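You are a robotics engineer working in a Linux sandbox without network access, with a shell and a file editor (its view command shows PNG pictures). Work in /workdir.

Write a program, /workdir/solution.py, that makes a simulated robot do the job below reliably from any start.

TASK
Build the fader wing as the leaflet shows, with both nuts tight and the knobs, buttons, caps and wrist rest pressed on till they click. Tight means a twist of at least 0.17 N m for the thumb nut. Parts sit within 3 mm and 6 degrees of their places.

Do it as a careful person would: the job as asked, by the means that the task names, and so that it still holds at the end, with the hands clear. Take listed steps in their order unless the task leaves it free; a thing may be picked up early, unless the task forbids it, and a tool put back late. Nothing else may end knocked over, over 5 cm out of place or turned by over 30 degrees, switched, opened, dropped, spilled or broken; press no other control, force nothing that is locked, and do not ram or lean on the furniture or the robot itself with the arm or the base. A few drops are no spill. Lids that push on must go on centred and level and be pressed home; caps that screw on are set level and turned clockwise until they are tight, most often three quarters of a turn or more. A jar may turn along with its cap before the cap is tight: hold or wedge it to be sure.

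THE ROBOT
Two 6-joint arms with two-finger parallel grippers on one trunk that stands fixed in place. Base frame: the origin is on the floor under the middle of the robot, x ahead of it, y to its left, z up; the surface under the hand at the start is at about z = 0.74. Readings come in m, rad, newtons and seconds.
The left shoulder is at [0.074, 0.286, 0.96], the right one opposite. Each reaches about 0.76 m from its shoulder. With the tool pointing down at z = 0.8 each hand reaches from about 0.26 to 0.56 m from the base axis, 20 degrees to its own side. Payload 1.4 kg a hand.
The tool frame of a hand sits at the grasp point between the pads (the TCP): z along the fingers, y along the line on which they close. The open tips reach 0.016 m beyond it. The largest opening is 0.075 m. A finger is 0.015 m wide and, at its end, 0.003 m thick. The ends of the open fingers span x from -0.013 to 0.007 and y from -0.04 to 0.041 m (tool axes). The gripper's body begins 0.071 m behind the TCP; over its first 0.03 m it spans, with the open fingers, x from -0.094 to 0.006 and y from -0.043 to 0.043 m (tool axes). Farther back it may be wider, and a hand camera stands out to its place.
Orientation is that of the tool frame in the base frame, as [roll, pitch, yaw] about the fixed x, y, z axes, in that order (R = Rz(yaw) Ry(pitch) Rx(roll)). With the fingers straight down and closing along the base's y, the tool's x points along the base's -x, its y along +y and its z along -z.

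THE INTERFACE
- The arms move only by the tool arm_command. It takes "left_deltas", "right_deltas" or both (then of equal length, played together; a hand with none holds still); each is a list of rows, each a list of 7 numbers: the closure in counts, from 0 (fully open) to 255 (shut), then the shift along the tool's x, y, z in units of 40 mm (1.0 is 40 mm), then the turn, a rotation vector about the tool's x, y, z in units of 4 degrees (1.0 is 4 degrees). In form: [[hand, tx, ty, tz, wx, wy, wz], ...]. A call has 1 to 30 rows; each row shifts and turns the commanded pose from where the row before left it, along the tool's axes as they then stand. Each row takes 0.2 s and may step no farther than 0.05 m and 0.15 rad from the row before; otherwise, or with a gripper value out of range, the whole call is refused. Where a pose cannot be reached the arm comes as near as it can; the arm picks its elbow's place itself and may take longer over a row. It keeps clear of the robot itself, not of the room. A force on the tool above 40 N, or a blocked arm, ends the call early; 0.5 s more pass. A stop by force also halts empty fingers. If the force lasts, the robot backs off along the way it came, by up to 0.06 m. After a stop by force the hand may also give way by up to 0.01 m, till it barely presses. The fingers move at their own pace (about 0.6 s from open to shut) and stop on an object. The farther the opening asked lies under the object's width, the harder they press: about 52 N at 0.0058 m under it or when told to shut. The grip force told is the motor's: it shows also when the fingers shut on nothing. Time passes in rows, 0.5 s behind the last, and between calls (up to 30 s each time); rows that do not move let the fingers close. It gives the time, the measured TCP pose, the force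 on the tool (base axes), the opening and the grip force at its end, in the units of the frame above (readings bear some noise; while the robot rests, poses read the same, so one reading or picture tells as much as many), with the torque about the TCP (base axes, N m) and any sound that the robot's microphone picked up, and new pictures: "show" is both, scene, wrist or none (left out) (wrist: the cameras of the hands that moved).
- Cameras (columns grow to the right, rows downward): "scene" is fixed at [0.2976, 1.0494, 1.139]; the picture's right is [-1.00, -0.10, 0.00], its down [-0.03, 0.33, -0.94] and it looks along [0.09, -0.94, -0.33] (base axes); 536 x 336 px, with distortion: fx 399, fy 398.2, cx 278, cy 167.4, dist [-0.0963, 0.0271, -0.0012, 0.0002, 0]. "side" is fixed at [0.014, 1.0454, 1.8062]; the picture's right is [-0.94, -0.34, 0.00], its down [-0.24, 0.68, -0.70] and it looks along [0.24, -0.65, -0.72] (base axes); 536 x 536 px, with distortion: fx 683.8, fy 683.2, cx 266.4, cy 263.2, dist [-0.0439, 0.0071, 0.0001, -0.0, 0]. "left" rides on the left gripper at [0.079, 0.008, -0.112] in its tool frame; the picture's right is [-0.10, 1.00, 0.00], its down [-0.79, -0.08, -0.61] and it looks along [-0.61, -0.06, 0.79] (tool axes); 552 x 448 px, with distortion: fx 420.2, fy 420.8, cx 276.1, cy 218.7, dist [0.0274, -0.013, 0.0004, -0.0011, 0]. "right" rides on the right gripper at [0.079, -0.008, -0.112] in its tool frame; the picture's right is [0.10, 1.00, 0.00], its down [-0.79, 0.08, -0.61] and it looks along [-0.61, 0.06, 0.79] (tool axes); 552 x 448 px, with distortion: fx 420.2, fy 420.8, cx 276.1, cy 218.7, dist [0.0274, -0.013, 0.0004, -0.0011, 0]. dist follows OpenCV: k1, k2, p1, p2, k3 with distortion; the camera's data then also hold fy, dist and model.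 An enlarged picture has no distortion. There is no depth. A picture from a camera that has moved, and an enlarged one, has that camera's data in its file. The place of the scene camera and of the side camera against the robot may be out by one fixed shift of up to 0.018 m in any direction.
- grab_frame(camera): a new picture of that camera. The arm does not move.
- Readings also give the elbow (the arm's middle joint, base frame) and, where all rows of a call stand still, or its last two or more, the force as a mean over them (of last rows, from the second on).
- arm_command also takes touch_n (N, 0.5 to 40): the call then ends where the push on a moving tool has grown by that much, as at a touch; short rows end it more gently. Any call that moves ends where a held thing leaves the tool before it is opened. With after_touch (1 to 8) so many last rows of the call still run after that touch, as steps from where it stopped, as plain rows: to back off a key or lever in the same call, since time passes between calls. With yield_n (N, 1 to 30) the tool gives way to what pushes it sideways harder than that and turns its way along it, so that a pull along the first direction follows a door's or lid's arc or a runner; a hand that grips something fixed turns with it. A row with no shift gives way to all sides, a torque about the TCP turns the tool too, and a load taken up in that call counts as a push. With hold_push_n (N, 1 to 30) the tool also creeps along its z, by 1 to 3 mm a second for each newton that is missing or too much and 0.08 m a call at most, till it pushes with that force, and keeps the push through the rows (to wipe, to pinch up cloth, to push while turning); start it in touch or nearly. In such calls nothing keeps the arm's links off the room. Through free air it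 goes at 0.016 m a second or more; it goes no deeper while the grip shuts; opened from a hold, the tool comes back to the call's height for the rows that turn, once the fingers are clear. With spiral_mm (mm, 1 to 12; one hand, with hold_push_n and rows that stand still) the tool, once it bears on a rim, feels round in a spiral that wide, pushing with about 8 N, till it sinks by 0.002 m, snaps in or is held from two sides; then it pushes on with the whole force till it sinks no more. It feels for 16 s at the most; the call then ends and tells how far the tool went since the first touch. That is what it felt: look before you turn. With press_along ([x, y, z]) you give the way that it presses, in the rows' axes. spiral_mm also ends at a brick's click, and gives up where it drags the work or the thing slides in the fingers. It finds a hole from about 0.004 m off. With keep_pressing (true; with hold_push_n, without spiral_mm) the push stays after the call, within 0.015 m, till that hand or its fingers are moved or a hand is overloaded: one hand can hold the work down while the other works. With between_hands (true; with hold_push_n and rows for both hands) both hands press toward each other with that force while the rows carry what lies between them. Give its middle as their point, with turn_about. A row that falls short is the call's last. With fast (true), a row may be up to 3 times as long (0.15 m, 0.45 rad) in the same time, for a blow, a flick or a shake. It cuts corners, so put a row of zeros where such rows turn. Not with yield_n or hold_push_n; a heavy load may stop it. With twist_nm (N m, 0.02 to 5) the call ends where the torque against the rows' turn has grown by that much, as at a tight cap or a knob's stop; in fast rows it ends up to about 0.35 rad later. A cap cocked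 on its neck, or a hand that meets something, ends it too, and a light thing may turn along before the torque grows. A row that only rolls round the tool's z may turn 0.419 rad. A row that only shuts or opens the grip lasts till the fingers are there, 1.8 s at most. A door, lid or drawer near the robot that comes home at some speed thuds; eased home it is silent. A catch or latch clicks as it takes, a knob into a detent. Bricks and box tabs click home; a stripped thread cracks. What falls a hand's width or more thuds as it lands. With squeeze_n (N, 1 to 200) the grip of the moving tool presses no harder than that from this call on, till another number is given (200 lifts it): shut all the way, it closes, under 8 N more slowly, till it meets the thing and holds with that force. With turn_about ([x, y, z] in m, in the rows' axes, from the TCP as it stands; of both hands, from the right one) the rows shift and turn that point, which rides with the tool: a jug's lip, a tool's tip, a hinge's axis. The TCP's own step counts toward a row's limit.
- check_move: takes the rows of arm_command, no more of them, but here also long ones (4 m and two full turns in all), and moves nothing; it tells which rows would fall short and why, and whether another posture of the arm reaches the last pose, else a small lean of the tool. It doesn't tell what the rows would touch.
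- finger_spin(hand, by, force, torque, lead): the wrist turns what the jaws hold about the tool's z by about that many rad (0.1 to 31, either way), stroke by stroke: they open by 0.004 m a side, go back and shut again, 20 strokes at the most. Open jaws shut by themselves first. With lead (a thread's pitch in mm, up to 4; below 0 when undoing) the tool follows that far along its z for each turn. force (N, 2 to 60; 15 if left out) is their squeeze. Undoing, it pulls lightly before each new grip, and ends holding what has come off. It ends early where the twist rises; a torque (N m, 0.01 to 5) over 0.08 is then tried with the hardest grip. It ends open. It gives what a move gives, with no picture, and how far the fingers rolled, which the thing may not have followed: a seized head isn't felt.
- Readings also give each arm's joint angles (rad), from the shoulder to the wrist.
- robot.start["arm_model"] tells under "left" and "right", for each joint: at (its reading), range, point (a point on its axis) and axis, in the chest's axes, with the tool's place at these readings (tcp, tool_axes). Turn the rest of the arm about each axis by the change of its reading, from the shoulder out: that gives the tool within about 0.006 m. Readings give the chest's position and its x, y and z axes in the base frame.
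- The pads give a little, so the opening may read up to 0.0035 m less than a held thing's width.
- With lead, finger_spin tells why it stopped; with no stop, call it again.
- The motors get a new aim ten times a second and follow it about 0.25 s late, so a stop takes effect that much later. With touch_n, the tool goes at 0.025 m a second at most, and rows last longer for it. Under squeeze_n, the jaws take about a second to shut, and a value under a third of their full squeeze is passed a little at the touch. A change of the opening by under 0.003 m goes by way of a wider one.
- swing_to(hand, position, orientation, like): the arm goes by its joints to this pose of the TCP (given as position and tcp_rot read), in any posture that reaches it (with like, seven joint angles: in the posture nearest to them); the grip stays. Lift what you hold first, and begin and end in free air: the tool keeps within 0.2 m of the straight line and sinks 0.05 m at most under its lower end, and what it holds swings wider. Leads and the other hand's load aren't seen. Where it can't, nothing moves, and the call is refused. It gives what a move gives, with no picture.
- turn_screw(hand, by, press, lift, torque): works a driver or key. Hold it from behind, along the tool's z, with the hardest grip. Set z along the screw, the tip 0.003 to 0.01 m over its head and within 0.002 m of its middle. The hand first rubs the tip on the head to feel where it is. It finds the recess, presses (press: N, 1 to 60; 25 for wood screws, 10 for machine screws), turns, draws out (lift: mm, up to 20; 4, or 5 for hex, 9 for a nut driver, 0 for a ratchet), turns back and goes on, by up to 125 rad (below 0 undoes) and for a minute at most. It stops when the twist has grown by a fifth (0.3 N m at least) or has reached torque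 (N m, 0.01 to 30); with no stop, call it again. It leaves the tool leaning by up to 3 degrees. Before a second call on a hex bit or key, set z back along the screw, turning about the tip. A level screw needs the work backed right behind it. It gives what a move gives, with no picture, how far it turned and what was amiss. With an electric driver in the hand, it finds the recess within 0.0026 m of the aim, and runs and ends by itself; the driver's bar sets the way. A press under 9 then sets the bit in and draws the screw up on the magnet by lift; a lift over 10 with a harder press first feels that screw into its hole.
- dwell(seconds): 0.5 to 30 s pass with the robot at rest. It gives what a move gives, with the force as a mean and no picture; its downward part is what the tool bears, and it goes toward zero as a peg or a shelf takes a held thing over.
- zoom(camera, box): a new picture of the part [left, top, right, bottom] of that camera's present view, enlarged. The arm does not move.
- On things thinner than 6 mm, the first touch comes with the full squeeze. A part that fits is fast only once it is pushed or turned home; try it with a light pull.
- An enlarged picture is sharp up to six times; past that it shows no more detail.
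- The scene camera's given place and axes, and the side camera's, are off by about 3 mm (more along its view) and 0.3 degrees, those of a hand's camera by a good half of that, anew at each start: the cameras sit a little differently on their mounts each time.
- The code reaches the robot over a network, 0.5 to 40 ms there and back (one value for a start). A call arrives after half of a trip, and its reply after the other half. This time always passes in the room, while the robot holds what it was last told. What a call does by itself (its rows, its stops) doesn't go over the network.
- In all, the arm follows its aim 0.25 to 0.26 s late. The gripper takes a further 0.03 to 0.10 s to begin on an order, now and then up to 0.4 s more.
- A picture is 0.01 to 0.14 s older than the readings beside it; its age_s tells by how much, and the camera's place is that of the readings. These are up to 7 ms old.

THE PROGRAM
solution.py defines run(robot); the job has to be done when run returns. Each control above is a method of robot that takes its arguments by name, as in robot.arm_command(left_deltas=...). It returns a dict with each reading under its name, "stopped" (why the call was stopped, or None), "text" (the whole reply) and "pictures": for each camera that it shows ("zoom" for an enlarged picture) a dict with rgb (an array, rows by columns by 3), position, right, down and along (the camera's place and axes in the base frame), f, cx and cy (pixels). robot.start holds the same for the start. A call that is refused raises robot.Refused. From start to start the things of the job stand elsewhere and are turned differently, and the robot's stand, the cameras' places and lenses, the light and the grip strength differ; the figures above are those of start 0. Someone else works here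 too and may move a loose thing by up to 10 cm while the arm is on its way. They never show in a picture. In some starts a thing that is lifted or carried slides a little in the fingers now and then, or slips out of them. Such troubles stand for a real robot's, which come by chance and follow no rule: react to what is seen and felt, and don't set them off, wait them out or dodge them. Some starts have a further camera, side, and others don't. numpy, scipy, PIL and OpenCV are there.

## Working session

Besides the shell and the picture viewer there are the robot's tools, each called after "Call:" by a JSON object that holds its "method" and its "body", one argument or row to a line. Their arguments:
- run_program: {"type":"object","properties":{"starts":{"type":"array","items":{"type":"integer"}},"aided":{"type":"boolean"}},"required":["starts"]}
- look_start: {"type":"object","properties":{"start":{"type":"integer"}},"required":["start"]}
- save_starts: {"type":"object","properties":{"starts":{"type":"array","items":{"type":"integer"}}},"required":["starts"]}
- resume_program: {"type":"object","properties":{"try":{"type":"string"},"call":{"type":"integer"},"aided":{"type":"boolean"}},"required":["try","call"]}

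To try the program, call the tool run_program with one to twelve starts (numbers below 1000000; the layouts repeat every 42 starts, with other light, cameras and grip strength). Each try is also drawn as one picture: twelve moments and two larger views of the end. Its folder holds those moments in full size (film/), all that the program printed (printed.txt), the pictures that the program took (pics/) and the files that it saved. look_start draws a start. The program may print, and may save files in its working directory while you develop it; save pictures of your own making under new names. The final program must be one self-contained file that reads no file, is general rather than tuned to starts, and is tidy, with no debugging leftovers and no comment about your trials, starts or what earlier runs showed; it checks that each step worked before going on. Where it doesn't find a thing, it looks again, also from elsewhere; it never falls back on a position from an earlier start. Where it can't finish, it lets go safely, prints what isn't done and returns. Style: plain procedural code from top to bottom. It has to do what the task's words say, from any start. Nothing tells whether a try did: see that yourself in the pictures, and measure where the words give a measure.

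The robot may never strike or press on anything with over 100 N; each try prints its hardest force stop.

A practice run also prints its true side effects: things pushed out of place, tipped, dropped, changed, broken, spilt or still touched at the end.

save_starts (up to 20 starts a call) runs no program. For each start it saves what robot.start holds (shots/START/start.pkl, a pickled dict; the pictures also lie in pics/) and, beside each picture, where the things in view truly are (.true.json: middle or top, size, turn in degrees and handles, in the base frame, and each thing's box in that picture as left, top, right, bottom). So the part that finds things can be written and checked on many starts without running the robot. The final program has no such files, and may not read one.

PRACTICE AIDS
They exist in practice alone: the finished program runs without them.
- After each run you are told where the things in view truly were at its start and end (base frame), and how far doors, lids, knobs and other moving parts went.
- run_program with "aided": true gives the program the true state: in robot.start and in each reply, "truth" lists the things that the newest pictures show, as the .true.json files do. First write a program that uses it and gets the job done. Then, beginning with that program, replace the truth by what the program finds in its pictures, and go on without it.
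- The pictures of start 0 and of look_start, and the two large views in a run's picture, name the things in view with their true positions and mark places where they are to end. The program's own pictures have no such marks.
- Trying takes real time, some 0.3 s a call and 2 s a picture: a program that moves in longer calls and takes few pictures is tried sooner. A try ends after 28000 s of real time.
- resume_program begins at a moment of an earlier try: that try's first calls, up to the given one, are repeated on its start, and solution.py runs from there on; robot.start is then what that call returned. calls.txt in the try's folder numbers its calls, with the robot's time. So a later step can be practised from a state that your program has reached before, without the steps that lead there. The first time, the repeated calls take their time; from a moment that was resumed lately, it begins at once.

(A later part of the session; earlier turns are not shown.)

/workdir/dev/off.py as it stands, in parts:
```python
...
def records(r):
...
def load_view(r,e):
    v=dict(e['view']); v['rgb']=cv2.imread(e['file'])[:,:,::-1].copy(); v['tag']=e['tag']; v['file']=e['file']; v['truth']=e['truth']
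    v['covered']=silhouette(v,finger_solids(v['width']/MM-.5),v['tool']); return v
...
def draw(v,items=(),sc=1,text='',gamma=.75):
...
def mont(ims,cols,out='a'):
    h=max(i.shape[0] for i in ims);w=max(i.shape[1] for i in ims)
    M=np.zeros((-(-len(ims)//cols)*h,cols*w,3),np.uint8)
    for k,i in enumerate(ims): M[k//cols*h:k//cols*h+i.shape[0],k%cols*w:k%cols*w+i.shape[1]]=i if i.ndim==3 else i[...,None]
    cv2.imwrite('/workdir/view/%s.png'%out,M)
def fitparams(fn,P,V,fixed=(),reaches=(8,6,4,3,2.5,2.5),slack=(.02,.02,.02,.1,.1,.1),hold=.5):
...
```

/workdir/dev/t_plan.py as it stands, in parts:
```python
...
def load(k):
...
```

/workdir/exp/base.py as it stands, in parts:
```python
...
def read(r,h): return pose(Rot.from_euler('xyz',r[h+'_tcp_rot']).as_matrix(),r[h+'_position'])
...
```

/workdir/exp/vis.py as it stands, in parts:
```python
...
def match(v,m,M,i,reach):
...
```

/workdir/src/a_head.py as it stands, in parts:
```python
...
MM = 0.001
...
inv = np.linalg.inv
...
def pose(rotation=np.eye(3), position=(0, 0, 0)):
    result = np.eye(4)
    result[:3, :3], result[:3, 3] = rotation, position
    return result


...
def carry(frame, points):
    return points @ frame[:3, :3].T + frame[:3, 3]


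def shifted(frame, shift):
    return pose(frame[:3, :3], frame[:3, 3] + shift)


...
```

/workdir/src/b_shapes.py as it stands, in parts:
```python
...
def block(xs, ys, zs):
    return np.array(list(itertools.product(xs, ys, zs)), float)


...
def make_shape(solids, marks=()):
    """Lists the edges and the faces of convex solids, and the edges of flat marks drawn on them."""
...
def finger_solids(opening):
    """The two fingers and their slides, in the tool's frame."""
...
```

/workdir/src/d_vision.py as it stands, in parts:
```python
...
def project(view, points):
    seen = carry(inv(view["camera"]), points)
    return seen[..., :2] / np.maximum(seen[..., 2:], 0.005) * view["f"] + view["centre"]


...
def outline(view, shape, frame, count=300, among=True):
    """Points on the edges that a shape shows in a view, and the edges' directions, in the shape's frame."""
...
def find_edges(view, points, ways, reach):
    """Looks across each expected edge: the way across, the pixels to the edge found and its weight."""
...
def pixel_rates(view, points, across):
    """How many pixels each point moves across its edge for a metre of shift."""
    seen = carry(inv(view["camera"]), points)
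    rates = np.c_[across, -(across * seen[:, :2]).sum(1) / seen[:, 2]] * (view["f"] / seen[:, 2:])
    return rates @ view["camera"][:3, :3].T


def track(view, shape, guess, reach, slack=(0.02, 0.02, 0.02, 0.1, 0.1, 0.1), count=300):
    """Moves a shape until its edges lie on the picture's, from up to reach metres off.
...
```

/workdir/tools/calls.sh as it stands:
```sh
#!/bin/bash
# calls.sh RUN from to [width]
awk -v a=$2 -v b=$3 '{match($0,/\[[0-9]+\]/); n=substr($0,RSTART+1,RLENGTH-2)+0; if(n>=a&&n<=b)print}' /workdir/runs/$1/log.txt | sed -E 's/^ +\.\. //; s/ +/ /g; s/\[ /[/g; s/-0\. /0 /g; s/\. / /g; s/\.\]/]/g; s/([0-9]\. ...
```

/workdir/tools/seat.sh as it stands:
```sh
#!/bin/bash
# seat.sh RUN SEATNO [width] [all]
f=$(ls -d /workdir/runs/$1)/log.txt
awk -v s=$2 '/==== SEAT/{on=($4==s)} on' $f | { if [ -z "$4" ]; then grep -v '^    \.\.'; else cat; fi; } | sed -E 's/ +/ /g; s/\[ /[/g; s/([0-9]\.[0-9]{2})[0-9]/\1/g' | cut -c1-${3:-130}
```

View /workdir/view/a.png

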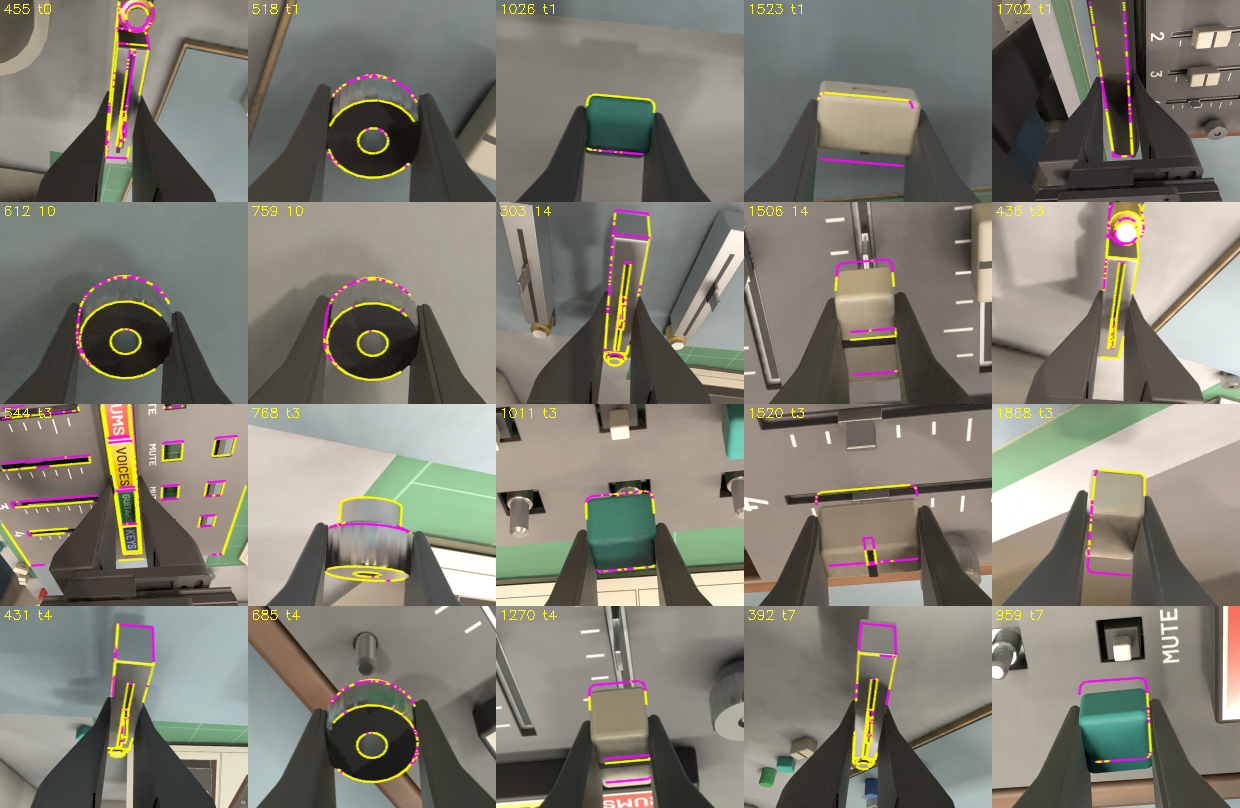

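```bash
cd /workdir && tools/seat.sh 022_start1 18 90 | grep -E "MOVE|aside|grip" | tail -n +4 | head -21; echo; tools/seat.sh 022_start1 19 100 | grep -E "MOVE|aside|grip|dipped|pressed|inspect|!!|lifted|locate" | head -24; echo; for k in 1 3 4 7 10 14; do for s in 5 6; do tools/seat.sh 022_start$k $s 200 | awk '$2=="stroke"{printf "|"} /!!/{ if(/left the tool/)printf "K"; else if(/twist|torque/) printf "t"; else printf "?"} $2=="twist"{printf "%d ",$3*100} $2=="off"{print $3,$4,$5,$6}'; done; done
```

```text
[1510] MOVE cap right board_goals 3.07 [331.5 6.1 755.5] z [0.2 -0. -1. ]
[1521] grip 0.95 opening 42.00 width 23.10 24.00
[1523] aside inf [325.7 24.2 751.2] tilt 25
[1532] MOVE cap left seat_goals 0.03 [325.7 24.2 749. ] z [0. -0. -1.]
[1534] MOVE cap left seat_goals 0.32 [325.7 24.2 749. ] z [-0.2 -0. -1. ]
[1535] MOVE cap left seat_goals 0.30 [325.7 24.2 749. ] z [0.2 0. -1. ]
[1536] MOVE cap left seat_goals 0.48 [325.7 24.2 749. ] z [0. -0. -1.]
[1537] MOVE cap left seat_goals 0.72 [325.7 24.2 749. ] z [-0. 0.2 -1. ]
[1538] MOVE cap left seat_goals 0.75 [325.7 24.2 749. ] z [0. -0.2 -1. ]

[1539] MOVE wrist rest left seat_goals 0.29 [313.1 434.8 749.1] z [0. -0. -1.]
[1543] locate wrist rest 1.03 [-0.2 1.8 -0.2 0. 0. -3.2] tilt 0
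[1546] grip 1.45 opening 44.00 width 25.20 26.00
[1561] dipped 0 [-1.7 1.6 4.8 21.7 20.7 0.7]
[1564] pressed 6 [-2. 1.1 3.2 5.6 5. 2.1] 
[1565] !! arm_command {'stopped': 'stopped in row 2 (left hand): the arm was blocked (arm near the o
[1566] pressed 13 [-1.4 2.2 3.4 7. 4.3 3.4] 
[1567] !! arm_command {'left hand out of reach, approached as far as the arm can': 'row 1 (row 1: th
[1568] pressed 20 [-1.5 1.9 3.2 7.3 3.9 3.2] 
[1569] !! arm_command {'left hand out of reach, approached as far as the arm can': 'row 1 (row 1: th
[1570] pressed 28 [-1.7 1.7 3.3 7.5 4.1 2.3] 
[1576] inspect 0.31 [0.1 0. 10.5 2.6 3.5 28.3]
[1623] !! arm_command {'left hand out of reach, approached as far as the arm can': 'row 9 (row 9: th
[1689] MOVE wrist rest left board_goals 2.81 [332.9 184.9 784.4] z [0.2 -0. -1. ]
[1693] locate wrist rest 0.90 [-1.4 -4.2 -1.9 1.4 192.1 0.9] tilt 89
[1700] grip 1.33 opening 39.00 width 26.70 21.00
[1702] aside 1.94 [377. 468.6 761.5] tilt 36
[1709] MOVE wrist rest left seat_goals 0.26 [377. 468.6 749.1] z [-0. 0. -1.]
[1713] locate wrist rest 1.04 [7.5 -4. -0.4 -0.1 -0.2 17. ] tilt 0
[1717] grip 0.70 opening 44.00 width 25.20 26.00
[1731] dipped 0 [-2.2 0.8 3.9 2.9 24.5 0.4]
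[1733] pressed 6 [-0.7 0.1 -4.8 -1.6 10.2 0.1] 
[1734] !! arm_command {'heard': 'snap'}
[1734] pressed 13 [-1. 0.2 -6.2 -1.1 10.9 0.2] snap

|6 |11 8 |7 |7 |3 |9 |7 |6 |7 |5 |27 26 27 31 [0.4 0.1 0.4] True
|5 |7 |6 |9 15 16 17 15 17 15 18 19 19 20 21 16 19 18 |6 |4 |2 |9 11 10 9 12 12 11 13 14 13 15 15 15 14 18 |5 |10 14 13 13 15 10 15 17 15 12 16 13 16 18 18 |27 27 27 28 31 [0.4 0. 0.3] True
|7 |3 |7 |2 |6 |6 |7 |9 11 10 12 11 12 11 14 18 15 12 15 18 15 15 |6 |7 |30 [0.4 0.2 0.6] True
|2 |-1 t|2 |7 |7 |7 |6 |7 |10 10 12 10 16 15 13 22 18 20 17 14 16 20 15 |7 |6 |30 [0.2 0.1 1.1] True
|8 |10 12 12 11 12 15 16 16 15 18 18 15 20 18 16 |6 |6 |7 |3 |6 |4 |6 |4 |27 28 28 [0.1 0.4 0.3] True
|2 |6 |4 |9 12 10 11 14 15 12 13 15 21 10 15 20 17 20 |7 |9 8 |6 |9 15 13 14 15 15 11 10 10 15 14 14 15 16 18 |7 |10 12 9 10 13 15 16 14 19 18 20 15 18 14 16 t|7 |27 27 30 [0. 0.1 0.2] True
|8 |13 13 12 11 13 12 14 14 20 15 15 18 15 15 18 |9 12 16 13 15 12 16 19 18 16 16 17 17 21 19 |9 7 |9 10 8 |11 11 12 16 15 12 16 14 18 17 19 15 14 14 19 |8 |10 13 17 11 12 14 13 15 16 16 20 19 18 18 19 |11 14 14 14 14 12 15 11 13 13 12 12 16 16 19 |12 13 15 14 15 13 14 14 11 13 13 14 18 17 19 |24 27 30 [0.3 0.1 0.4] True
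|9 10 15 13 16 14 19 20 17 19 17 17 19 18 18 |8 |9 13 15 17 14 17 20 19 21 19 20 20 22 20 19 |9 12 13 12 19 15 21 19 19 20 19 18 20 20 22 |6 |11 7 |5 |8 |7 |7 |30 [0.1 0.5 0.4] True
|6 |4 |6 |7 |0 |1 |2 |3 |8 |4 |28 28 [0.2 0.2 0.8] True
|9 8 |6 |4 |5 |3 |4 |1 |6 |4 |3 |27 28 25 25 26 28 [0.5 0.3 0.6] True
|11 15 14 10 9 10 11 13 1 t|11 12 4 |13 3 |9 16 13 15 15 14 18 19 17 19 18 20 20 17 18 |8 |11 13 14 13 14 16 18 20 16 20 18 21 17 14 14 |11 12 14 16 16 14 17 19 13 16 19 18 21 16 20 |11 17 9 14 17 15 18 16 19 20 16 15 19 20 23 |7 |9 14 15 13 13 14 16 12 14 17 18 19 20 19 15 |8 |26 22 28 26 28 31 [0.1 0.3 0.4] True
|11 12 16 15 10 7 |5 |8 |11 11 8 |9 7 |10 7 |10 9 13 15 13 12 16 19 14 17 15 15 18 17 19 |6 |9 9 6 |8 |28 [0.4 0. 0.2] True
```

```bash
cd /workdir && tools/calls.sh 022_start1 1523 1535 330 | grep -vE "nudge|line_up|MOVE"; grep -E "^ *153[1-5]" runs/022_start1/calls.txt | cut -c1-160; cat runs/022_start*/log.txt | grep '!!' | grep -v "'snap'}" | sed -E "s/^\[[0-9]+\] !! //; s/[0-9.]+/N/g" | cut -c1-190 | sort | uniq -c | sort -rn | head -14; python3 - <<'E'
exec(open('/workdir/dev/off.py').read())
for e in records('022_start1'):
    if e['kind']=='call' and 1530<=e['n']<=1535: print(e['n'],e['name'],e['r'].get('right_position'),e['r'].get('right_joint angles'), e['r']['text'][:200] if e['name']=='check_move' else '')
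E
```

```text
[1523] held 0.97 [-0.6 -0.1 -10.5 -3.5 1286.3 -1.2] width 23.10
[1523] aside inf [325.7 24.2 751.2] tilt 25
[1525] !! arm_command {'stopped': 'stopped in row 14 (right hand): the force on the tool passed its limit at 41 N (the readings are from after the stop); the commanded pose is now the measured one'}
[1526] held 0.90 [-0.1 -0.1 -1.7 2.3 353.6 3 ] width 23.10
[1527] !! arm_command {'right hand out of reach, approached as far as the arm can': 'row 1 (row 1: joint 4 at its end (1 is at the shoulder); short by 0.04 m and 0.14 rad)'}
[1528] !! arm_command {'right hand out of reach, approached as far as the arm can': 'row 1 (row 1: joint 4 at its end (1 is at the shoulder); short by 0.04 m and 0.14 rad)'}
[1529] !! arm_command {'right hand out of reach, approached as far as the arm can': 'row 1 (row 1: joint 4 at its end (1 is at the shoulder); short by 0.02 m and 0.07 rad)'}
[1530] !! arm_command {'right hand out of reach, approached as far as the arm can': 'row 1 (row 1: joint 4 at its end (1 is at the shoulder); short by 0.02 m and 0.07 rad)'}
[1531] !! arm_command {'right hand out of reach, approached as far as the arm can': 'row 1 (row 1: joint 4 at its end (1 is at the shoulder); short by 0.01 m and 0.05 rad)'}
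[1532] !! arm_command {'right hand out of reach, approached as far as the arm can': 'row 1 (row 1: joint 4 at its end (1 is at the shoulder); short by 0.00 m and 0.03 rad)'}
[1533] !! arm_command {'right hand out of reach, approached as far as the arm can': 'row 1 (row 1: joint 4 at its end (1 is at the shoulder); short by 0.02 m and 0.0 rad)'}
[1534] !! check_move {'left hand would fall short': 'row 5, 6, 7 (row 5: the arm would meet the other arm; short by 0.01 m and 0.01 rad; no clear posture reaches the last pose from here)'}
[1535] !! check_move {'left hand would fall short': 'row 5, 6, 7 (row 5: the arm would meet the other arm; short by 0.02 m and 0.03 rad; no clear posture reaches the last pose from here)'}
1531 2622.3 s arm_command
1532 2623.0 s arm_command
1533 2623.8 s arm_command
1534 2623.8 s check_move
1535 2623.9 s check_move
     13 arm_command {'the left tool went since the first touch': [-N, -N, N]}
     10 arm_command {'stopped': 'stopped in row N (left hand): the force on the tool passed its limit at N N (the readings are from after the stop); the commanded pose is now the measured one'}
     10 arm_command {'left hand out of reach, approached as far as the arm can': 'row N (row N: joint N at its end (N is at the shoulder); short by N m and N rad)'}
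      8 arm_command {'the left tool went since the first touch': [N, N, -N]}
      7 arm_command {'the left tool went since the first touch': [N, -N, -N]}
      7 arm_command {'right hand out of reach, approached as far as the arm can': 'row N (row N: joint N at its end (N is at the shoulder); short by N m and N rad)'}
      5 arm_command {'the left tool went since the first touch': [-N, -N, -N]}
      4 check_move {'left hand would fall short': 'row N, N, N (row N: the arm would meet the other arm; short by N m and N rad; no clear posture reaches the last pose from here)'}
      4 arm_command {'the left tool went since the first touch': [-N, N, N]}
      4 arm_command {'stopped': 'stopped in row N (left hand): the arm was blocked; the commanded pose is now the measured one'}
      4 arm_command {'stopped': 'stopped in row N (left hand): it sank and bears again, or is held from two sides; the commanded pose is now the measured one', 'the left tool went since the first to
      3 arm_command {'stopped': 'stopped in row N (left hand): the torque grew by the amount asked; the commanded pose is now the measured one'}
      3 arm_command {'left hand out of reach, approached as far as the arm can': 'row N (row N: the arm would meet the other arm; short by N m and N rad)'}
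      2 check_move {'left hand would fall short': 'row N, N, N (row N: the arm would meet the other arm; short by N m and N rad; no clear posture reaches the last pose from here; it does with the to
1530 arm_command [0.4484, 0.1062, 0.8752] [0.663, 0.951, 0.0, 2.033, -1.585, 1.08, 0.068] 
1531 arm_command [0.4483, 0.1063, 0.8752] [0.663, 0.951, 0.0, 2.033, -1.585, 1.08, 0.068] 
1532 arm_command [0.4482, 0.1063, 0.8752] [0.663, 0.949, 0.0, 2.033, -1.585, 1.08, 0.066] 
1533 arm_command [0.4482, 0.1063, 0.8751] [0.665, 0.949, 0.0, 2.033, -1.585, 1.08, 0.066] 
1534 check_move None None left hand would fall short: row 5, 6, 7 (row 5: the arm would meet the other arm; short by 0.016 m and 0.017 rad; no clear posture reaches the last pose from here)
1535 check_move None None left hand would fall short: row 5, 6, 7 (row 5: the arm would meet the other arm; short by 0.021 m and 0.035 rad; no clear posture reaches the last pose from here)
```

```bash
cd /workdir && tools/seat.sh 022_start7 8 70 | grep -E "MOVE|held|stem|dipped|felt|pressed|aside" | sed -E 's/^\[[0-9]+\] //' | paste -sd' ' | cut -c1-1500; echo; tools/seat.sh 022_start3 4 70 | grep -E "MOVE|held|dipped|felt|wiggled|aside|inspect|off|on chassis" | paste -sd' ' | cut -c1-1500; echo; for a in "1 6" "7 6" "4 10" "10 9" "14 10" "14 15"; do set -- $a; echo "== $a"; tools/seat.sh 022_start$1 $2 75 | grep -E "MOVE|locate|aside|lifted|  fit| fit |grip" | head -7; done
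```

```text
MOVE button right board_goals 0.25 [499.9 -194.8 740.1] z [0. 0 held 1.00 [0.5 0.1 -0.4 -1.9 6. -0.5] width 15.40 aside 0.23 [333.8 53.3 749. ] tilt 0 held 1.00 [0. 0. -0.1 -0.9 0.7 -0.7] width 15.40 MOVE button left seat_goals 0.12 [333.8 53.3 749.1] z [-0. -0.  held 0.85 [-0.4 -0. -0.8 0.9 16.3 6.6] width 15.40 stem 0.86 [0.2 0. 0. ] dipped 0 [-0.7 0.8 4.6 -12.3 23.5 7.2] held 0.81 [0.3 0. -0.4 4.4 7.6 -2.7] width 15.40 stem 0.83 [0.2 0. 0. ] dipped 1 [-0.4 0.4 5.1 -8.7 18.6 1.7] felt [-0.7 0.5 4.5 -3.5 -45.7 1.2]  held 0.83 [0.1 -0. -0.1 2.4 1.9 2.3] width 15.40 stem 0.83 [0.2 0. 0. ] dipped 2 [-0.4 0.4 5.5 -8.2 18.4 4.4] felt [-0.8 0.5 4.8 -9.2 -51.7 -1.9]  held 0.84 [0. 0. -0.1 -1.4 0.8 1.1] width 15.40 stem 0.82 [0.2 0. 0. ] dipped 3 [-0.4 -0.1 5.1 -10.2 17. 3.9] felt [-0.3 -1.3 4.9 -14.5 -52.9 -1.8]  held 0.84 [-0. -0. 0. 0.3 -1. 0. ] width 15.40 stem 0.83 [0.1 -0. 0. ] dipped 4 [-0.2 1.7 5.1 -10.1 21.1 5.9] felt [-0.2 0.2 4.6 -13. -51.9 1.4]  held 0.82 [0. 0. -0.1 -0.8 0.5 1.1] width 15.40 aside 0.18 [337.5 73.3 749. ] tilt 0 held 0.85 [0.1 -0. -0. 2.4 0.3 -1. ] width 15.40 MOVE button left seat_goals 0.10 [337.5 73.3 749.1] z [0. 0. -1 held 0.83 [0.8 -0. 0. 2.2 -0.8 -3.2] width 15.40 stem 0.76 [0.2 0. 0. ] dipped 0 [-1.2 0.3 4.9 16.9 15.1 -6.5] pressed 6 [-0.8 2.3 0.1 13.4 8. -4.2]  pressed 13 [-1.5 2.9 -1.3 13.6 9.9 -5.6] snap

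[483] MOVE plate left seat_goals 0.37 [471.3 510.1 749. ] z [-0. 0.1 - [501] held 0.95 [-0.4 0.1 -0.2 0.4 -1.4 0.5] width 19.60 [512] dipped 0 [-0.9 -0.7 17. 4.6 23.4 -1.5] [513] wiggled [-0.9 0.2 12.7 2. 16.5 -2. ]  [515] wiggled [-0.9 0.7 5.2 -1.1 11.7 -3.5]  [516] wiggled [-1.4 0.6 4.9 -5.3 11.7 -5. ]  [517] wiggled [-1.4 0.4 4.8 -6.2 10.7 -5.1]  [523] inspect 0.97 [0.1 -0.5 4.6 -14. 28.5 -2.3] [523] off [0.7 0.8 9.2] True [523] MOVE plate left seat_goals 0.22 [455. 239.5 786.1] z [-0. -0. -1 [533] on chassis 0.97 [-0.2 -0.1 0.2 1.9 -1.3 -4.6] [544] held 0.95 [-1.8 0.1 -0.5 -8.1 1.2 -0.1] width 19.60 [553] dipped 0 [0.5 0.4 18.7 6.4 12.3 0.3] [554] wiggled [-0.3 0.3 14.9 -2.6 14.2 -0.5]  [556] wiggled [-1.6 -0.7 5.6 -7.8 7.4 -3.1]  [557] wiggled [-1.9 -0.5 5.1 -5.7 11.3 -4.6]  [558] wiggled [-1.7 0.1 5. -5.8 11.3 -2.8]  [564] inspect 0.97 [-0.5 0. 5.1 4.1 27.5 -0.8] [564] off [0.6 0.1 8.6] True [564] MOVE plate left seat_goals 0.22 [454.9 241. 786.6] z [-0. 0. -1. [573] on chassis 0.97 [-0.3 -0.4 -0.9 -4.7 6.7 -2.5] [581] held 0.93 [-0.7 -0. -0.2 0.4 -1.8 -4.6] width 19.60 [590] dipped 0 [-0.7 -0.1 17.1 2.7 20.9 -2.7] [591] wiggled [-0.8 -1.4 12.3 -5.9 12.6 -3.3]  [593] wiggled [-0.7 -0.4 0.3 -3.1 4.4 -0.2]  [599] inspect 0.92 [0.2 0.1 0.6 3.6 4.3 -0.2] [599] off [0.3 0.1 1.5] True

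== 1 6
[649] MOVE nut right board_goals 0.19 [416. -295.4 740.1] z [-0. -0. -1.]
[655] locate nut 0.11 [13.8 2.8 -0. 0.1 0. 2777. ] tilt 0
[656] locate nut 0.14 [10.2 3.9 -0. -0.1 -0. -2580.9] tilt 0
[663] fit nut 0.72 1.00 [412.3 -381.8 748.7] tilt 0
[663] MOVE nut right board_goals 0.19 [412.3 -381.8 740.1] z [0. 0. -1.]
[667] locate nut 0.88 [2.7 0.6 0.6 0. -0.1 -1154.2] tilt 0
[674] grip 1.26 opening 40.10 width 20.60 22.00
== 7 6
[735] MOVE nut right board_goals 0.48 [555.2 -101.2 749.1] z [0.3 0.2 -0.9]
[741] locate nut 0.90 [3.8 -2.1 -0. -0. -0. -2471.7] tilt 0
[747] grip 0.95 opening 40.10 width 20.70 22.00
[749] aside 0.32 [335.2 53.3 749.1] tilt 0
[765] MOVE nut left seat_goals 0.00 [335.2 53.3 749.1] z [0. -0. -1.]
[773] locate nut 0.11 [3.9 -13.9 -0. 0. -0. -1564.1] tilt 0
[774] locate nut 0.16 [35.4 -6.4 -0. -0. -0. -570.9] tilt 0
== 4 10
[988] MOVE button right board_goals 2.41 [634.4 -96.2 740.1] z [0.4 0.6 -0.
[996] locate button -0.00 [-2.1 22.4 0.1 -0. -0. 674.4] tilt 0
[997] locate button -0.00 [-184.3 -311.7 133.2 473.5 78.3 -291.8] tilt 27
[1001] fit button 1.03 1.00 [638.1 -175. 746.7] tilt 0
[1001] MOVE button right board_goals 2.18 [638.1 -175. 740.1] z [0.5 0.5 -0
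[1005] locate button 1.05 [-0.7 1. -0.3 0.1 -0.1 -7.5] tilt 0
[1012] grip 0.88 opening 34.00 width 15.00 16.00
== 10 9
[1013] MOVE button right board_goals 1.76 [524.7 -224.2 748. ] z [0. 0.5 -0
[1021] locate button -0.00 [1.4 5.3 0. -0. 0. -12.8] tilt 89
[1022] locate button 0.00 [13.2 20.7 9. -0. -0. 40.9] tilt 90
[1026] fit button 0.80 1.00 [512.5 -290.2 748. ] tilt 89
[1026] MOVE button right board_goals 2.48 [509.1 -284.7 748. ] z [-0.1 0.1 
[1030] locate button 0.96 [0.8 -0.5 -0.4 -0. 0.3 1.5] tilt 89
[1036] grip 0.88 opening 34.00 width 15.30 16.00
== 14 10
[1130] MOVE button right board_goals 1.77 [651.9 -126.4 740.1] z [0.5 -0.1 
[1138] locate button 0.73 [-0.3 -1.1 -0.4 -0. 0. -43.1] tilt 0
[1139] locate button 0.64 [-1.2 -0.6 0.1 43.9 139. -21.5] tilt 8
[1144] fit button 1.05 1.00 [655.6 -126.7 746.7] tilt 0
[1144] MOVE button right board_goals 1.87 [655.6 -126.7 740.1] z [0.6 -0.2 
[1149] locate button 0.74 [-4.4 -0.2 -0.9 0.2 -0.1 21. ] tilt 0
[1155] grip 0.43 opening 34.00 width 15.10 16.00
== 14 15
[1388] MOVE cap left seat_goals 0.55 [436. -43.5 749. ] z [0.3 0. -0.9]
[1392] locate cap -0.00 [13.3 13.7 14.1 -3135.5 193. 0. ] tilt 179
[1393] locate cap -0.00 [58.1 37.1 14.1 -3122.1 -348.5 0. ] tilt 179
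[1400] fit cap 1.18 1.00 [474.4 -113.3 756.1] tilt 0
[1400] MOVE cap right board_goals 0.23 [441. -192. 749.] z [0. 0. -1.]
[1404] locate cap 1.20 [1.5 -5.5 -0.4 -0. -0.1 -5.6] tilt 0
[1414] grip 1.36 opening 31.00 width 12.50 13.00
```

```bash
cd /workdir && cat > dev/t_fing.py <<'E'
exec(open('/workdir/dev/off.py').read())
out=[]
for run in sorted(glob.glob('/workdir/runs/02[012]_start*')):
    R=records(run); st=[e for e in R if e['kind']=='state']
    for side in('left','right'):
        E=[e for e in R if e['kind']=='view' and e['tag']=='cal' and e['view']['side']==side]
        later=[e for e in R if e['kind']=='view' and e['tag']!='cal' and e['view']['side']==side][0]['view']
        V=[load_view(run,e) for e in E]; v=dict(V[0]); v['rgb']=np.max([w['rgb'] for w in V],0)
        v['read']=inv(V[0]['tool'])@V[0]['camera']; v['camera']=inv(later['tool'])@later['camera']; v['tool']=pose(); v['covered']=v['covered']&False; v['name']=run[-10:]+side[0]; out.append(v)
pickle.dump(out,open('/tmp/fing.pkl','wb')); print(len(out),out[0]['width'])
ims=[]
for v in [o for o in out if 'start7' in o['name']]:
    sh=make_shape(finger_solids(75.1)[1:]); im=draw(v,[(sh,pose())],2.2,v['name']); ims.append(im[430:800,250:1050])
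mont(ims,1)
E
python3 dev/t_fing.py
```

```text
44 0.0751
```

View /workdir/view/a.png

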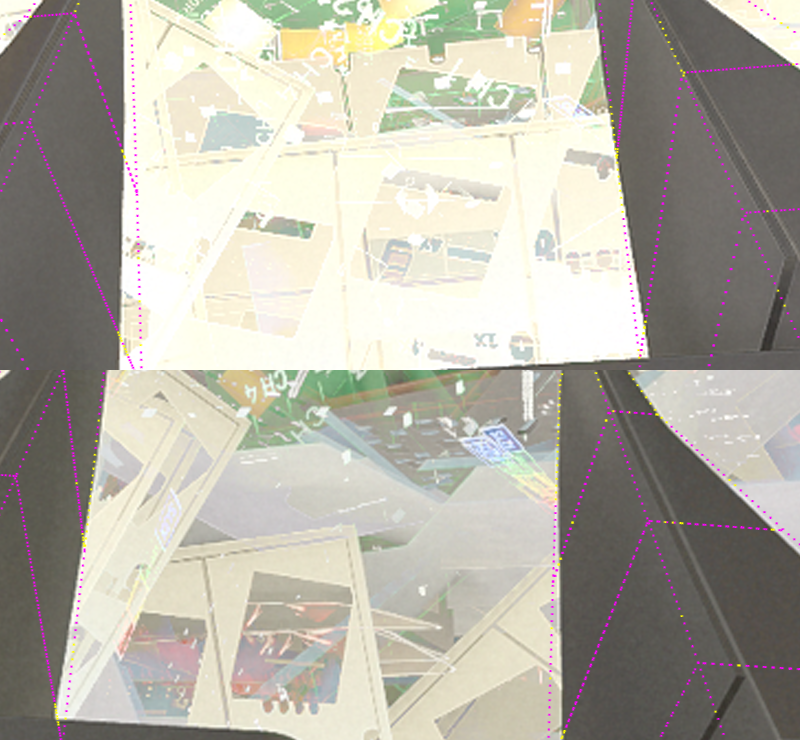

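```bash
cd /workdir && python3 - <<'E'
exec(open('/workdir/dev/off.py').read())
out=pickle.load(open('/tmp/fing.pkl','rb')); ims=[]
for v in [o for o in out if 'start7' in o['name']]:
    sh=make_shape(finger_solids(75.1)[1::4]); im=draw(v,[(sh,pose())],4,v['name'],1)
    for s in(-1,1):
        u=(project(v,np.array([0,s*.039,.008]))*4).astype(int); ims.append(im[u[1]-110:u[1]+250,u[0]-120:u[0]+120])
mont(ims,4)
E
```

```text
(no output)
```

View /workdir/view/a.png

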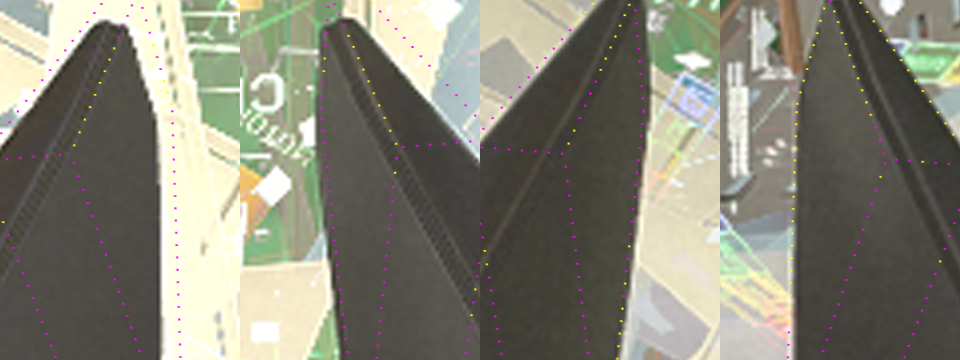

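```bash
cd /workdir && sed -n 50,60p dev/off.py | cut -c1-160; python3 - <<'E'
exec(open('/workdir/dev/off.py').read())
out=pickle.load(open('/tmp/fing.pkl','rb'))
def fn(P):
    return [np.vstack([block((h,7),(s*(37.55+P['g']),s*(37.55+t)),[z]) for h,t,z in((P['h0'],P['t0'],16),(P['h1'],P['t1'],-8))]) for s in(1,-1)],[]
_ms=make_shape
def make_shape(a,b=()): s=_ms(a,b); s['sharp']=s['sharp']&False; return s
P=dict(h0=-5,h1=-28,t0=2.2,t1=6.5,g=0); sl=(.003,.003,.003,.002,.002,.002)
def init():
    sh=make_shape(*fn(P))
    for v in out: v['T'],v['s']=track(v,sh,track(v,sh,pose(),.004,sl)[0],.001,sl)
    D=np.array([v['T'][:3,3] for v in out])*1000; S=np.array([v['s'] for v in out])
    print({k:round(x,2) for k,x in P.items()},'score %.2f %.2f'%(S.min(),np.median(S)),'mean L',D[::2].mean(0),'R',D[1::2].mean(0),'sd',D.std(0),'max',abs(D).max(0)); return sh
init(); r=fitparams(fn,P,out,reaches=(3,2.5,2.5,2.5),slack=sl); P=r if isinstance(r,dict) else P; sh=init()
ims=[]
for v in sorted(out,key=lambda v:v['s'])[:2]+[o for o in out if 'start7' in o['name']][:1]:
    im=draw(v,[(sh,v['T'])],3,v['name'],1)
    for s in(-1,1):
        u=(project(v,np.array([0,s*.039,.008]))*3).astype(int); ims.append(im[u[1]-120:u[1]+200,u[0]-80:u[0]+80])
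mont(ims,6)
E
```

```text
            Dp=D[m['index'][e,0]]*f[:,None,None]+D[m['index'][e,1]]*(1-f[:,None,None])
            J=np.c_[G,np.cross(Q-Q.mean(0),G)]*W[:,None]; K=np.einsum('ij,ijk->ik',G@T[:3,:3],Dp)*W[:,None]
            K-=J@np.linalg.lstsq(J,K,rcond=1e-4)[0]; A+=K.T@K; b+=K.T@(g*W)
        for k,dx in zip(names,np.linalg.solve(A,b)): P[k]+=dx
    print({k:round(float(v),2) for k,v in P.items()}); print([round(float(s),2) for s in sc])
    return make_shape(*fn(P))
def oldviews(r,tag=''):
    L=pickle.load(open(rundir(r)+'/log.pkl','rb')); out=[]
    for e in L['log']:
        if e['kind']=='pic' and tag in e['tag'] and e['cam'] in('left','right') and 'dist' not in e['p']:
            p=e['p'];h=e['cam'];C=camera_pose(p);T=C@inv(inv(read_pose(L['start'],h))@camera_pose(L['start']['pictures'][h]))
{'h0': -5, 'h1': -28, 't0': 2.2, 't1': 6.5, 'g': 0} score 0.53 0.57 mean L [-0.6 -0.1 -1.9] R [ 0.3  0.1 -0.8] sd [0.8 0.8 1. ] max [1.8 1.5 2.7]
{'h0': -4.27, 'h1': -24.63, 't0': 1.41, 't1': 5.22, 'g': -1.27}
[0.64, 0.63, 0.64, 0.62, 0.61, 0.65, 0.65, 0.67, 0.68, 0.65, 0.66, 0.64, 0.65, 0.63, 0.66, 0.64, 0.61, 0.64, 0.65, 0.67, 0.67, 0.62, 0.65, 0.63, 0.63, 0.63, 0.66, 0.64, 0.66, 0.63, 0.65, 0.61, 0.63, 0.69, 0.66, 0.66, 0.67, 0.63, 0.65, 0.66, 0.63, 0.63, 0.65, 0.63]Traceback (most recent call last):
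  File "<stdin>", line 13, in <module>
  File "<stdin>", line 9, in init
  File "<stdin>", line 4, in fn
KeyError: 'h0'
```

View /workdir/view/a.png

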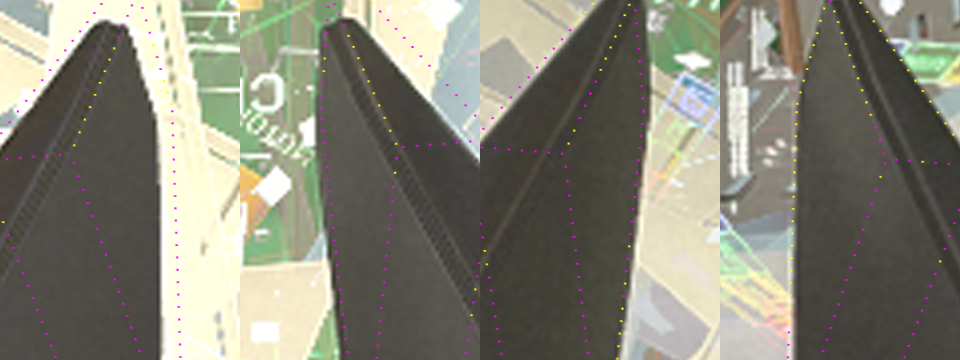

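```bash
cd /workdir && python3 - <<'E'
exec(open('/workdir/dev/off.py').read())
out=pickle.load(open('/tmp/fing.pkl','rb'))
def fn(P): return [np.vstack([block((h,P['f']),(s*(37.55+P['g']),s*(37.55+t)),[z]) for h,t,z in((P['h0'],P['t0'],16),(P['h1'],P['t1'],-8))]) for s in(1,-1)]
def mk(P): s=make_shape(fn(P)); s['sharp']=s['sharp']&False; return s
P=dict(h0=-5,h1=-28,t0=2.2,t1=6.5,g=0,f=7); sl=(.003,.003,.003,.002,.002,.002)
for it in range(6):
    sh=mk(P)
    for v in out: v['T'],v['s']=track(v,sh,track(v,sh,pose(),.004,sl)[0],.001,sl)
    D=np.array([v['T'][:3,3] for v in out]); S=np.array([v['s'] for v in out]); V0=np.vstack(fn(P))
    if it in(0,5): print({k:round(float(x),2) for k,x in P.items()},'score %.2f %.2f'%(S.min(),np.median(S)),'mean L',D[::2].mean(0)*1e3,'R',D[1::2].mean(0)*1e3,'sd',D.std(0)*1e3,'max',abs(D).max(0)*1e3)
    dV=np.stack([(np.vstack(fn({**P,k:P[k]+.01}))-V0)/.01*MM for k in P],2); A=np.eye(6); b=np.zeros(6)
    for v in out:
        T=shifted(v['T'],-D.mean(0)); Q,W=outline(v,sh,T,2000); e,f=v['dev_edge']; Q=carry(T,Q); a,g,w=find_edges(v,Q,W,4)
        K=np.einsum('ij,ijk->ik',pixel_rates(v,Q,a),dV[sh['index'][e,0]]*f[:,None,None]+dV[sh['index'][e,1]]*(1-f[:,None,None])); w=w/(1+(g/2)**2)**2
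        A+=K.T*w@K; b+=K.T@(w*g)
    if it<5:
        for k,d in zip(P,np.linalg.solve(A,b)): P[k]+=d
ims=[]
for v in sorted(out,key=lambda v:v['s'])[:2]+[o for o in out if 'start7' in o['name']][:1]:
    im=draw(v,[(sh,v['T'])],3,v['name'],1); print(v['name'],v['T'][:3,3]*1e3)
    for s in(-1,1):
        u=(project(v,np.array([0,s*.039,.008]))*3).astype(int); ims.append(im[u[1]-120:u[1]+160,u[0]-80:u[0]+80])
mont(ims,6)
for v in out:
    if 'start4l' in v['name'] or 'start0l' in v['name']: print(v['name'],v['T'][:3,3]*1e3,(inv(v['camera'])@v['T'])[:3,3]*1e3)
E
```

```text
{'h0': -5.0, 'h1': -28.0, 't0': 2.2, 't1': 6.5, 'g': 0.0, 'f': 7.0} score 0.53 0.57 mean L [-0.6 -0.1 -1.9] R [ 0.3  0.1 -0.8] sd [0.8 0.8 1. ] max [1.8 1.5 2.7]
{'h0': -6.12, 'h1': -25.32, 't0': 2.94, 't1': 7.21, 'g': 0.22, 'f': 5.72} score 0.62 0.67 mean L [-0.5 -0.2 -0.5] R [0.5 0.2 0.5] sd [0.9 0.8 1. ] max [2.  1.6 3.4]
22_start10l [-0.6 -0.7  1. ]
021_start5r [ 2.  -0.2 -0.6]
022_start7l [-0.6 -1.  -1.5]
020_start0l [-0.  -0.9  0.3] [  0.   -5.3 138. ]
020_start4l [-0.8 -0.6 -1. ] [ -0.7  -7.  135.7]
021_start0l [-0.1 -0.8  0.4] [  0.   -5.2 137.9]
021_start4l [-0.8 -0.6 -1.1] [ -0.7  -7.  135.7]
022_start0l [ 0.  -0.8  0.1] [  0.   -5.3 137.9]
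022_start4l [-0.8 -0.6 -1.3] [ -0.7  -7.  135.7]
```

View /workdir/view/a.png

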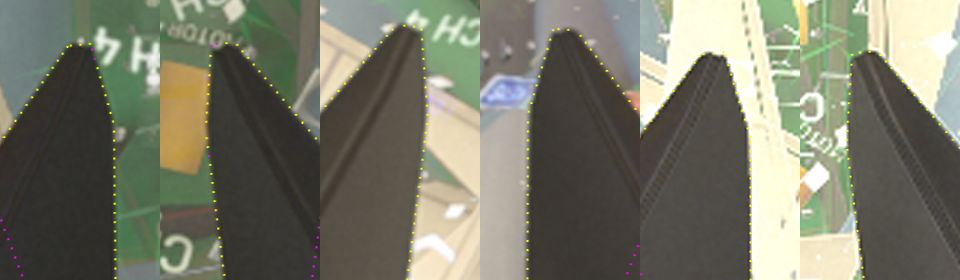

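```bash
cd /workdir && cat > tools/dips.py <<'E'
#!/usr/bin/env python3
# dips.py RUN : per kind, heights along each insertion: d dip, w wiggle, S spiral, P pressed, ! snap
import sys,re,glob
K={}
for d in sorted(glob.glob('/workdir/runs/%s_start*'%sys.argv[1]),key=lambda d:int(d.split('start')[1])):
    cur=None
    for l in open(d+'/log.txt'):
        m=re.match(r'\[(\d+)\] +(\S+) (.*)',l)
        if not m: continue
        if m[2]=='====': cur=[d.split('start')[1]+'.'+m[3].split()[1]+':']; K.setdefault(m[3].split(' t ')[0].split()[-1],[]).append(cur)
        elif cur and m[2] in('dipped','wiggled','felt','pressed','from','aside'):
            cur.append({'dipped':'d','wiggled':'w','felt':'S','pressed':'P','from':'^','aside':'/' if len(cur)>1 else ''}[m[2]]+'!'*('snap' in l))
            if cur[-1]=='': cur.pop()
for k,v in K.items():
    s=[''.join(c) for c in v if len(c)>1]; easy=[x for x in s if x.count('d')==1 and 'S' not in x and '^' not in x]
    print(k,len(easy),'easy;',' '.join(x[:60] for x in s if x not in easy))
E
chmod +x tools/dips.py; tools/dips.py 022 | sed 's/www/W/g'; tools/seat.sh 022_start10 1 60 | grep -E "dipped|felt|held" | sed -E 's/^\[[0-9]+\] //' | head -12 | paste -sd' '
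```

```text
fader 15 easy; 0.0:dWdww 0.1:dWdWSdWSdWSW 0.2:dWdWSw 1.0:dWdww 1.2:dWdww 3.1:dWdW 3.2:dWdWSW 4.0:dWdWSw 7.1:dWdWSdW 7.3:dWdWSw 9.1:dWdww 9.2:dWdWSW 9.3:dWdWSW 10.1:dWdWSdWSdWSdWS/dWdWSdWSdWSdWSW 14.0:dWdWSdww 14.1:dWdWSw 14.2:dWdWSw
plate 6 easy; 0.4:dWwdWwdWwdWwdWwdWwdWwdWw 3.4:dWwdWwdww
nut 12 easy; 
button 16 easy; 1.9:dWdwPP! 3.9:dWdwPPPP^PPPP/dWdWSdWPP! 4.9:dWdwPP! 7.7:dWdWSdWSdWSdWS/dWdWSdWSdWSdWS/dWdw 7.8:dWdWSdWSdWSdWS/dwPP! 7.9:dWdWSdWSdWSdWS/dWdwwPP! 14.9:dWdWSdWSdwPP!
knob 20 easy; 
cap 18 easy; 4.15:dWPPPP^P!
rest 0 easy; 1.19:dwPPPP/dwPP! 4.19:dwPPPP^P! 10.19:dwPPPP^P! 14.19:dwPPPP^P!
held 0.80 [-1. -0.2 0.3 -3.3 2.1 6.3] width 15.10 dipped 0 [2.3 -1.2 6.7 2.4 -1.7 -0.7] held 0.82 [-0.3 -0.1 -0.1 3. 9. 0.7] width 15.10 dipped 1 [2.8 -1.2 6.2 0.4 -7.3 -1.6] felt [3.8 -1. 3.5 8.5 -52.6 3.3]  held 0.81 [-0.2 -0. -0.3 1.9 -4.2 3.2] width 15.10 dipped 2 [1.7 -0.2 7. 4.5 4. -3.6] felt [6.8 1.1 5. -33.7 -84.6 4. ]  held 0.84 [-0. -0. -0.2 0.7 0.8 -0.9] width 15.10 dipped 3 [1.4 -1.4 7.4 -3.7 3.4 -0.4] felt [4.2 0.8 4. -25.1 -74.3 -2.6]  held 0.83 [0.3 -0. -0.2 -0.1 17.9 -1.2] width 15.10
```

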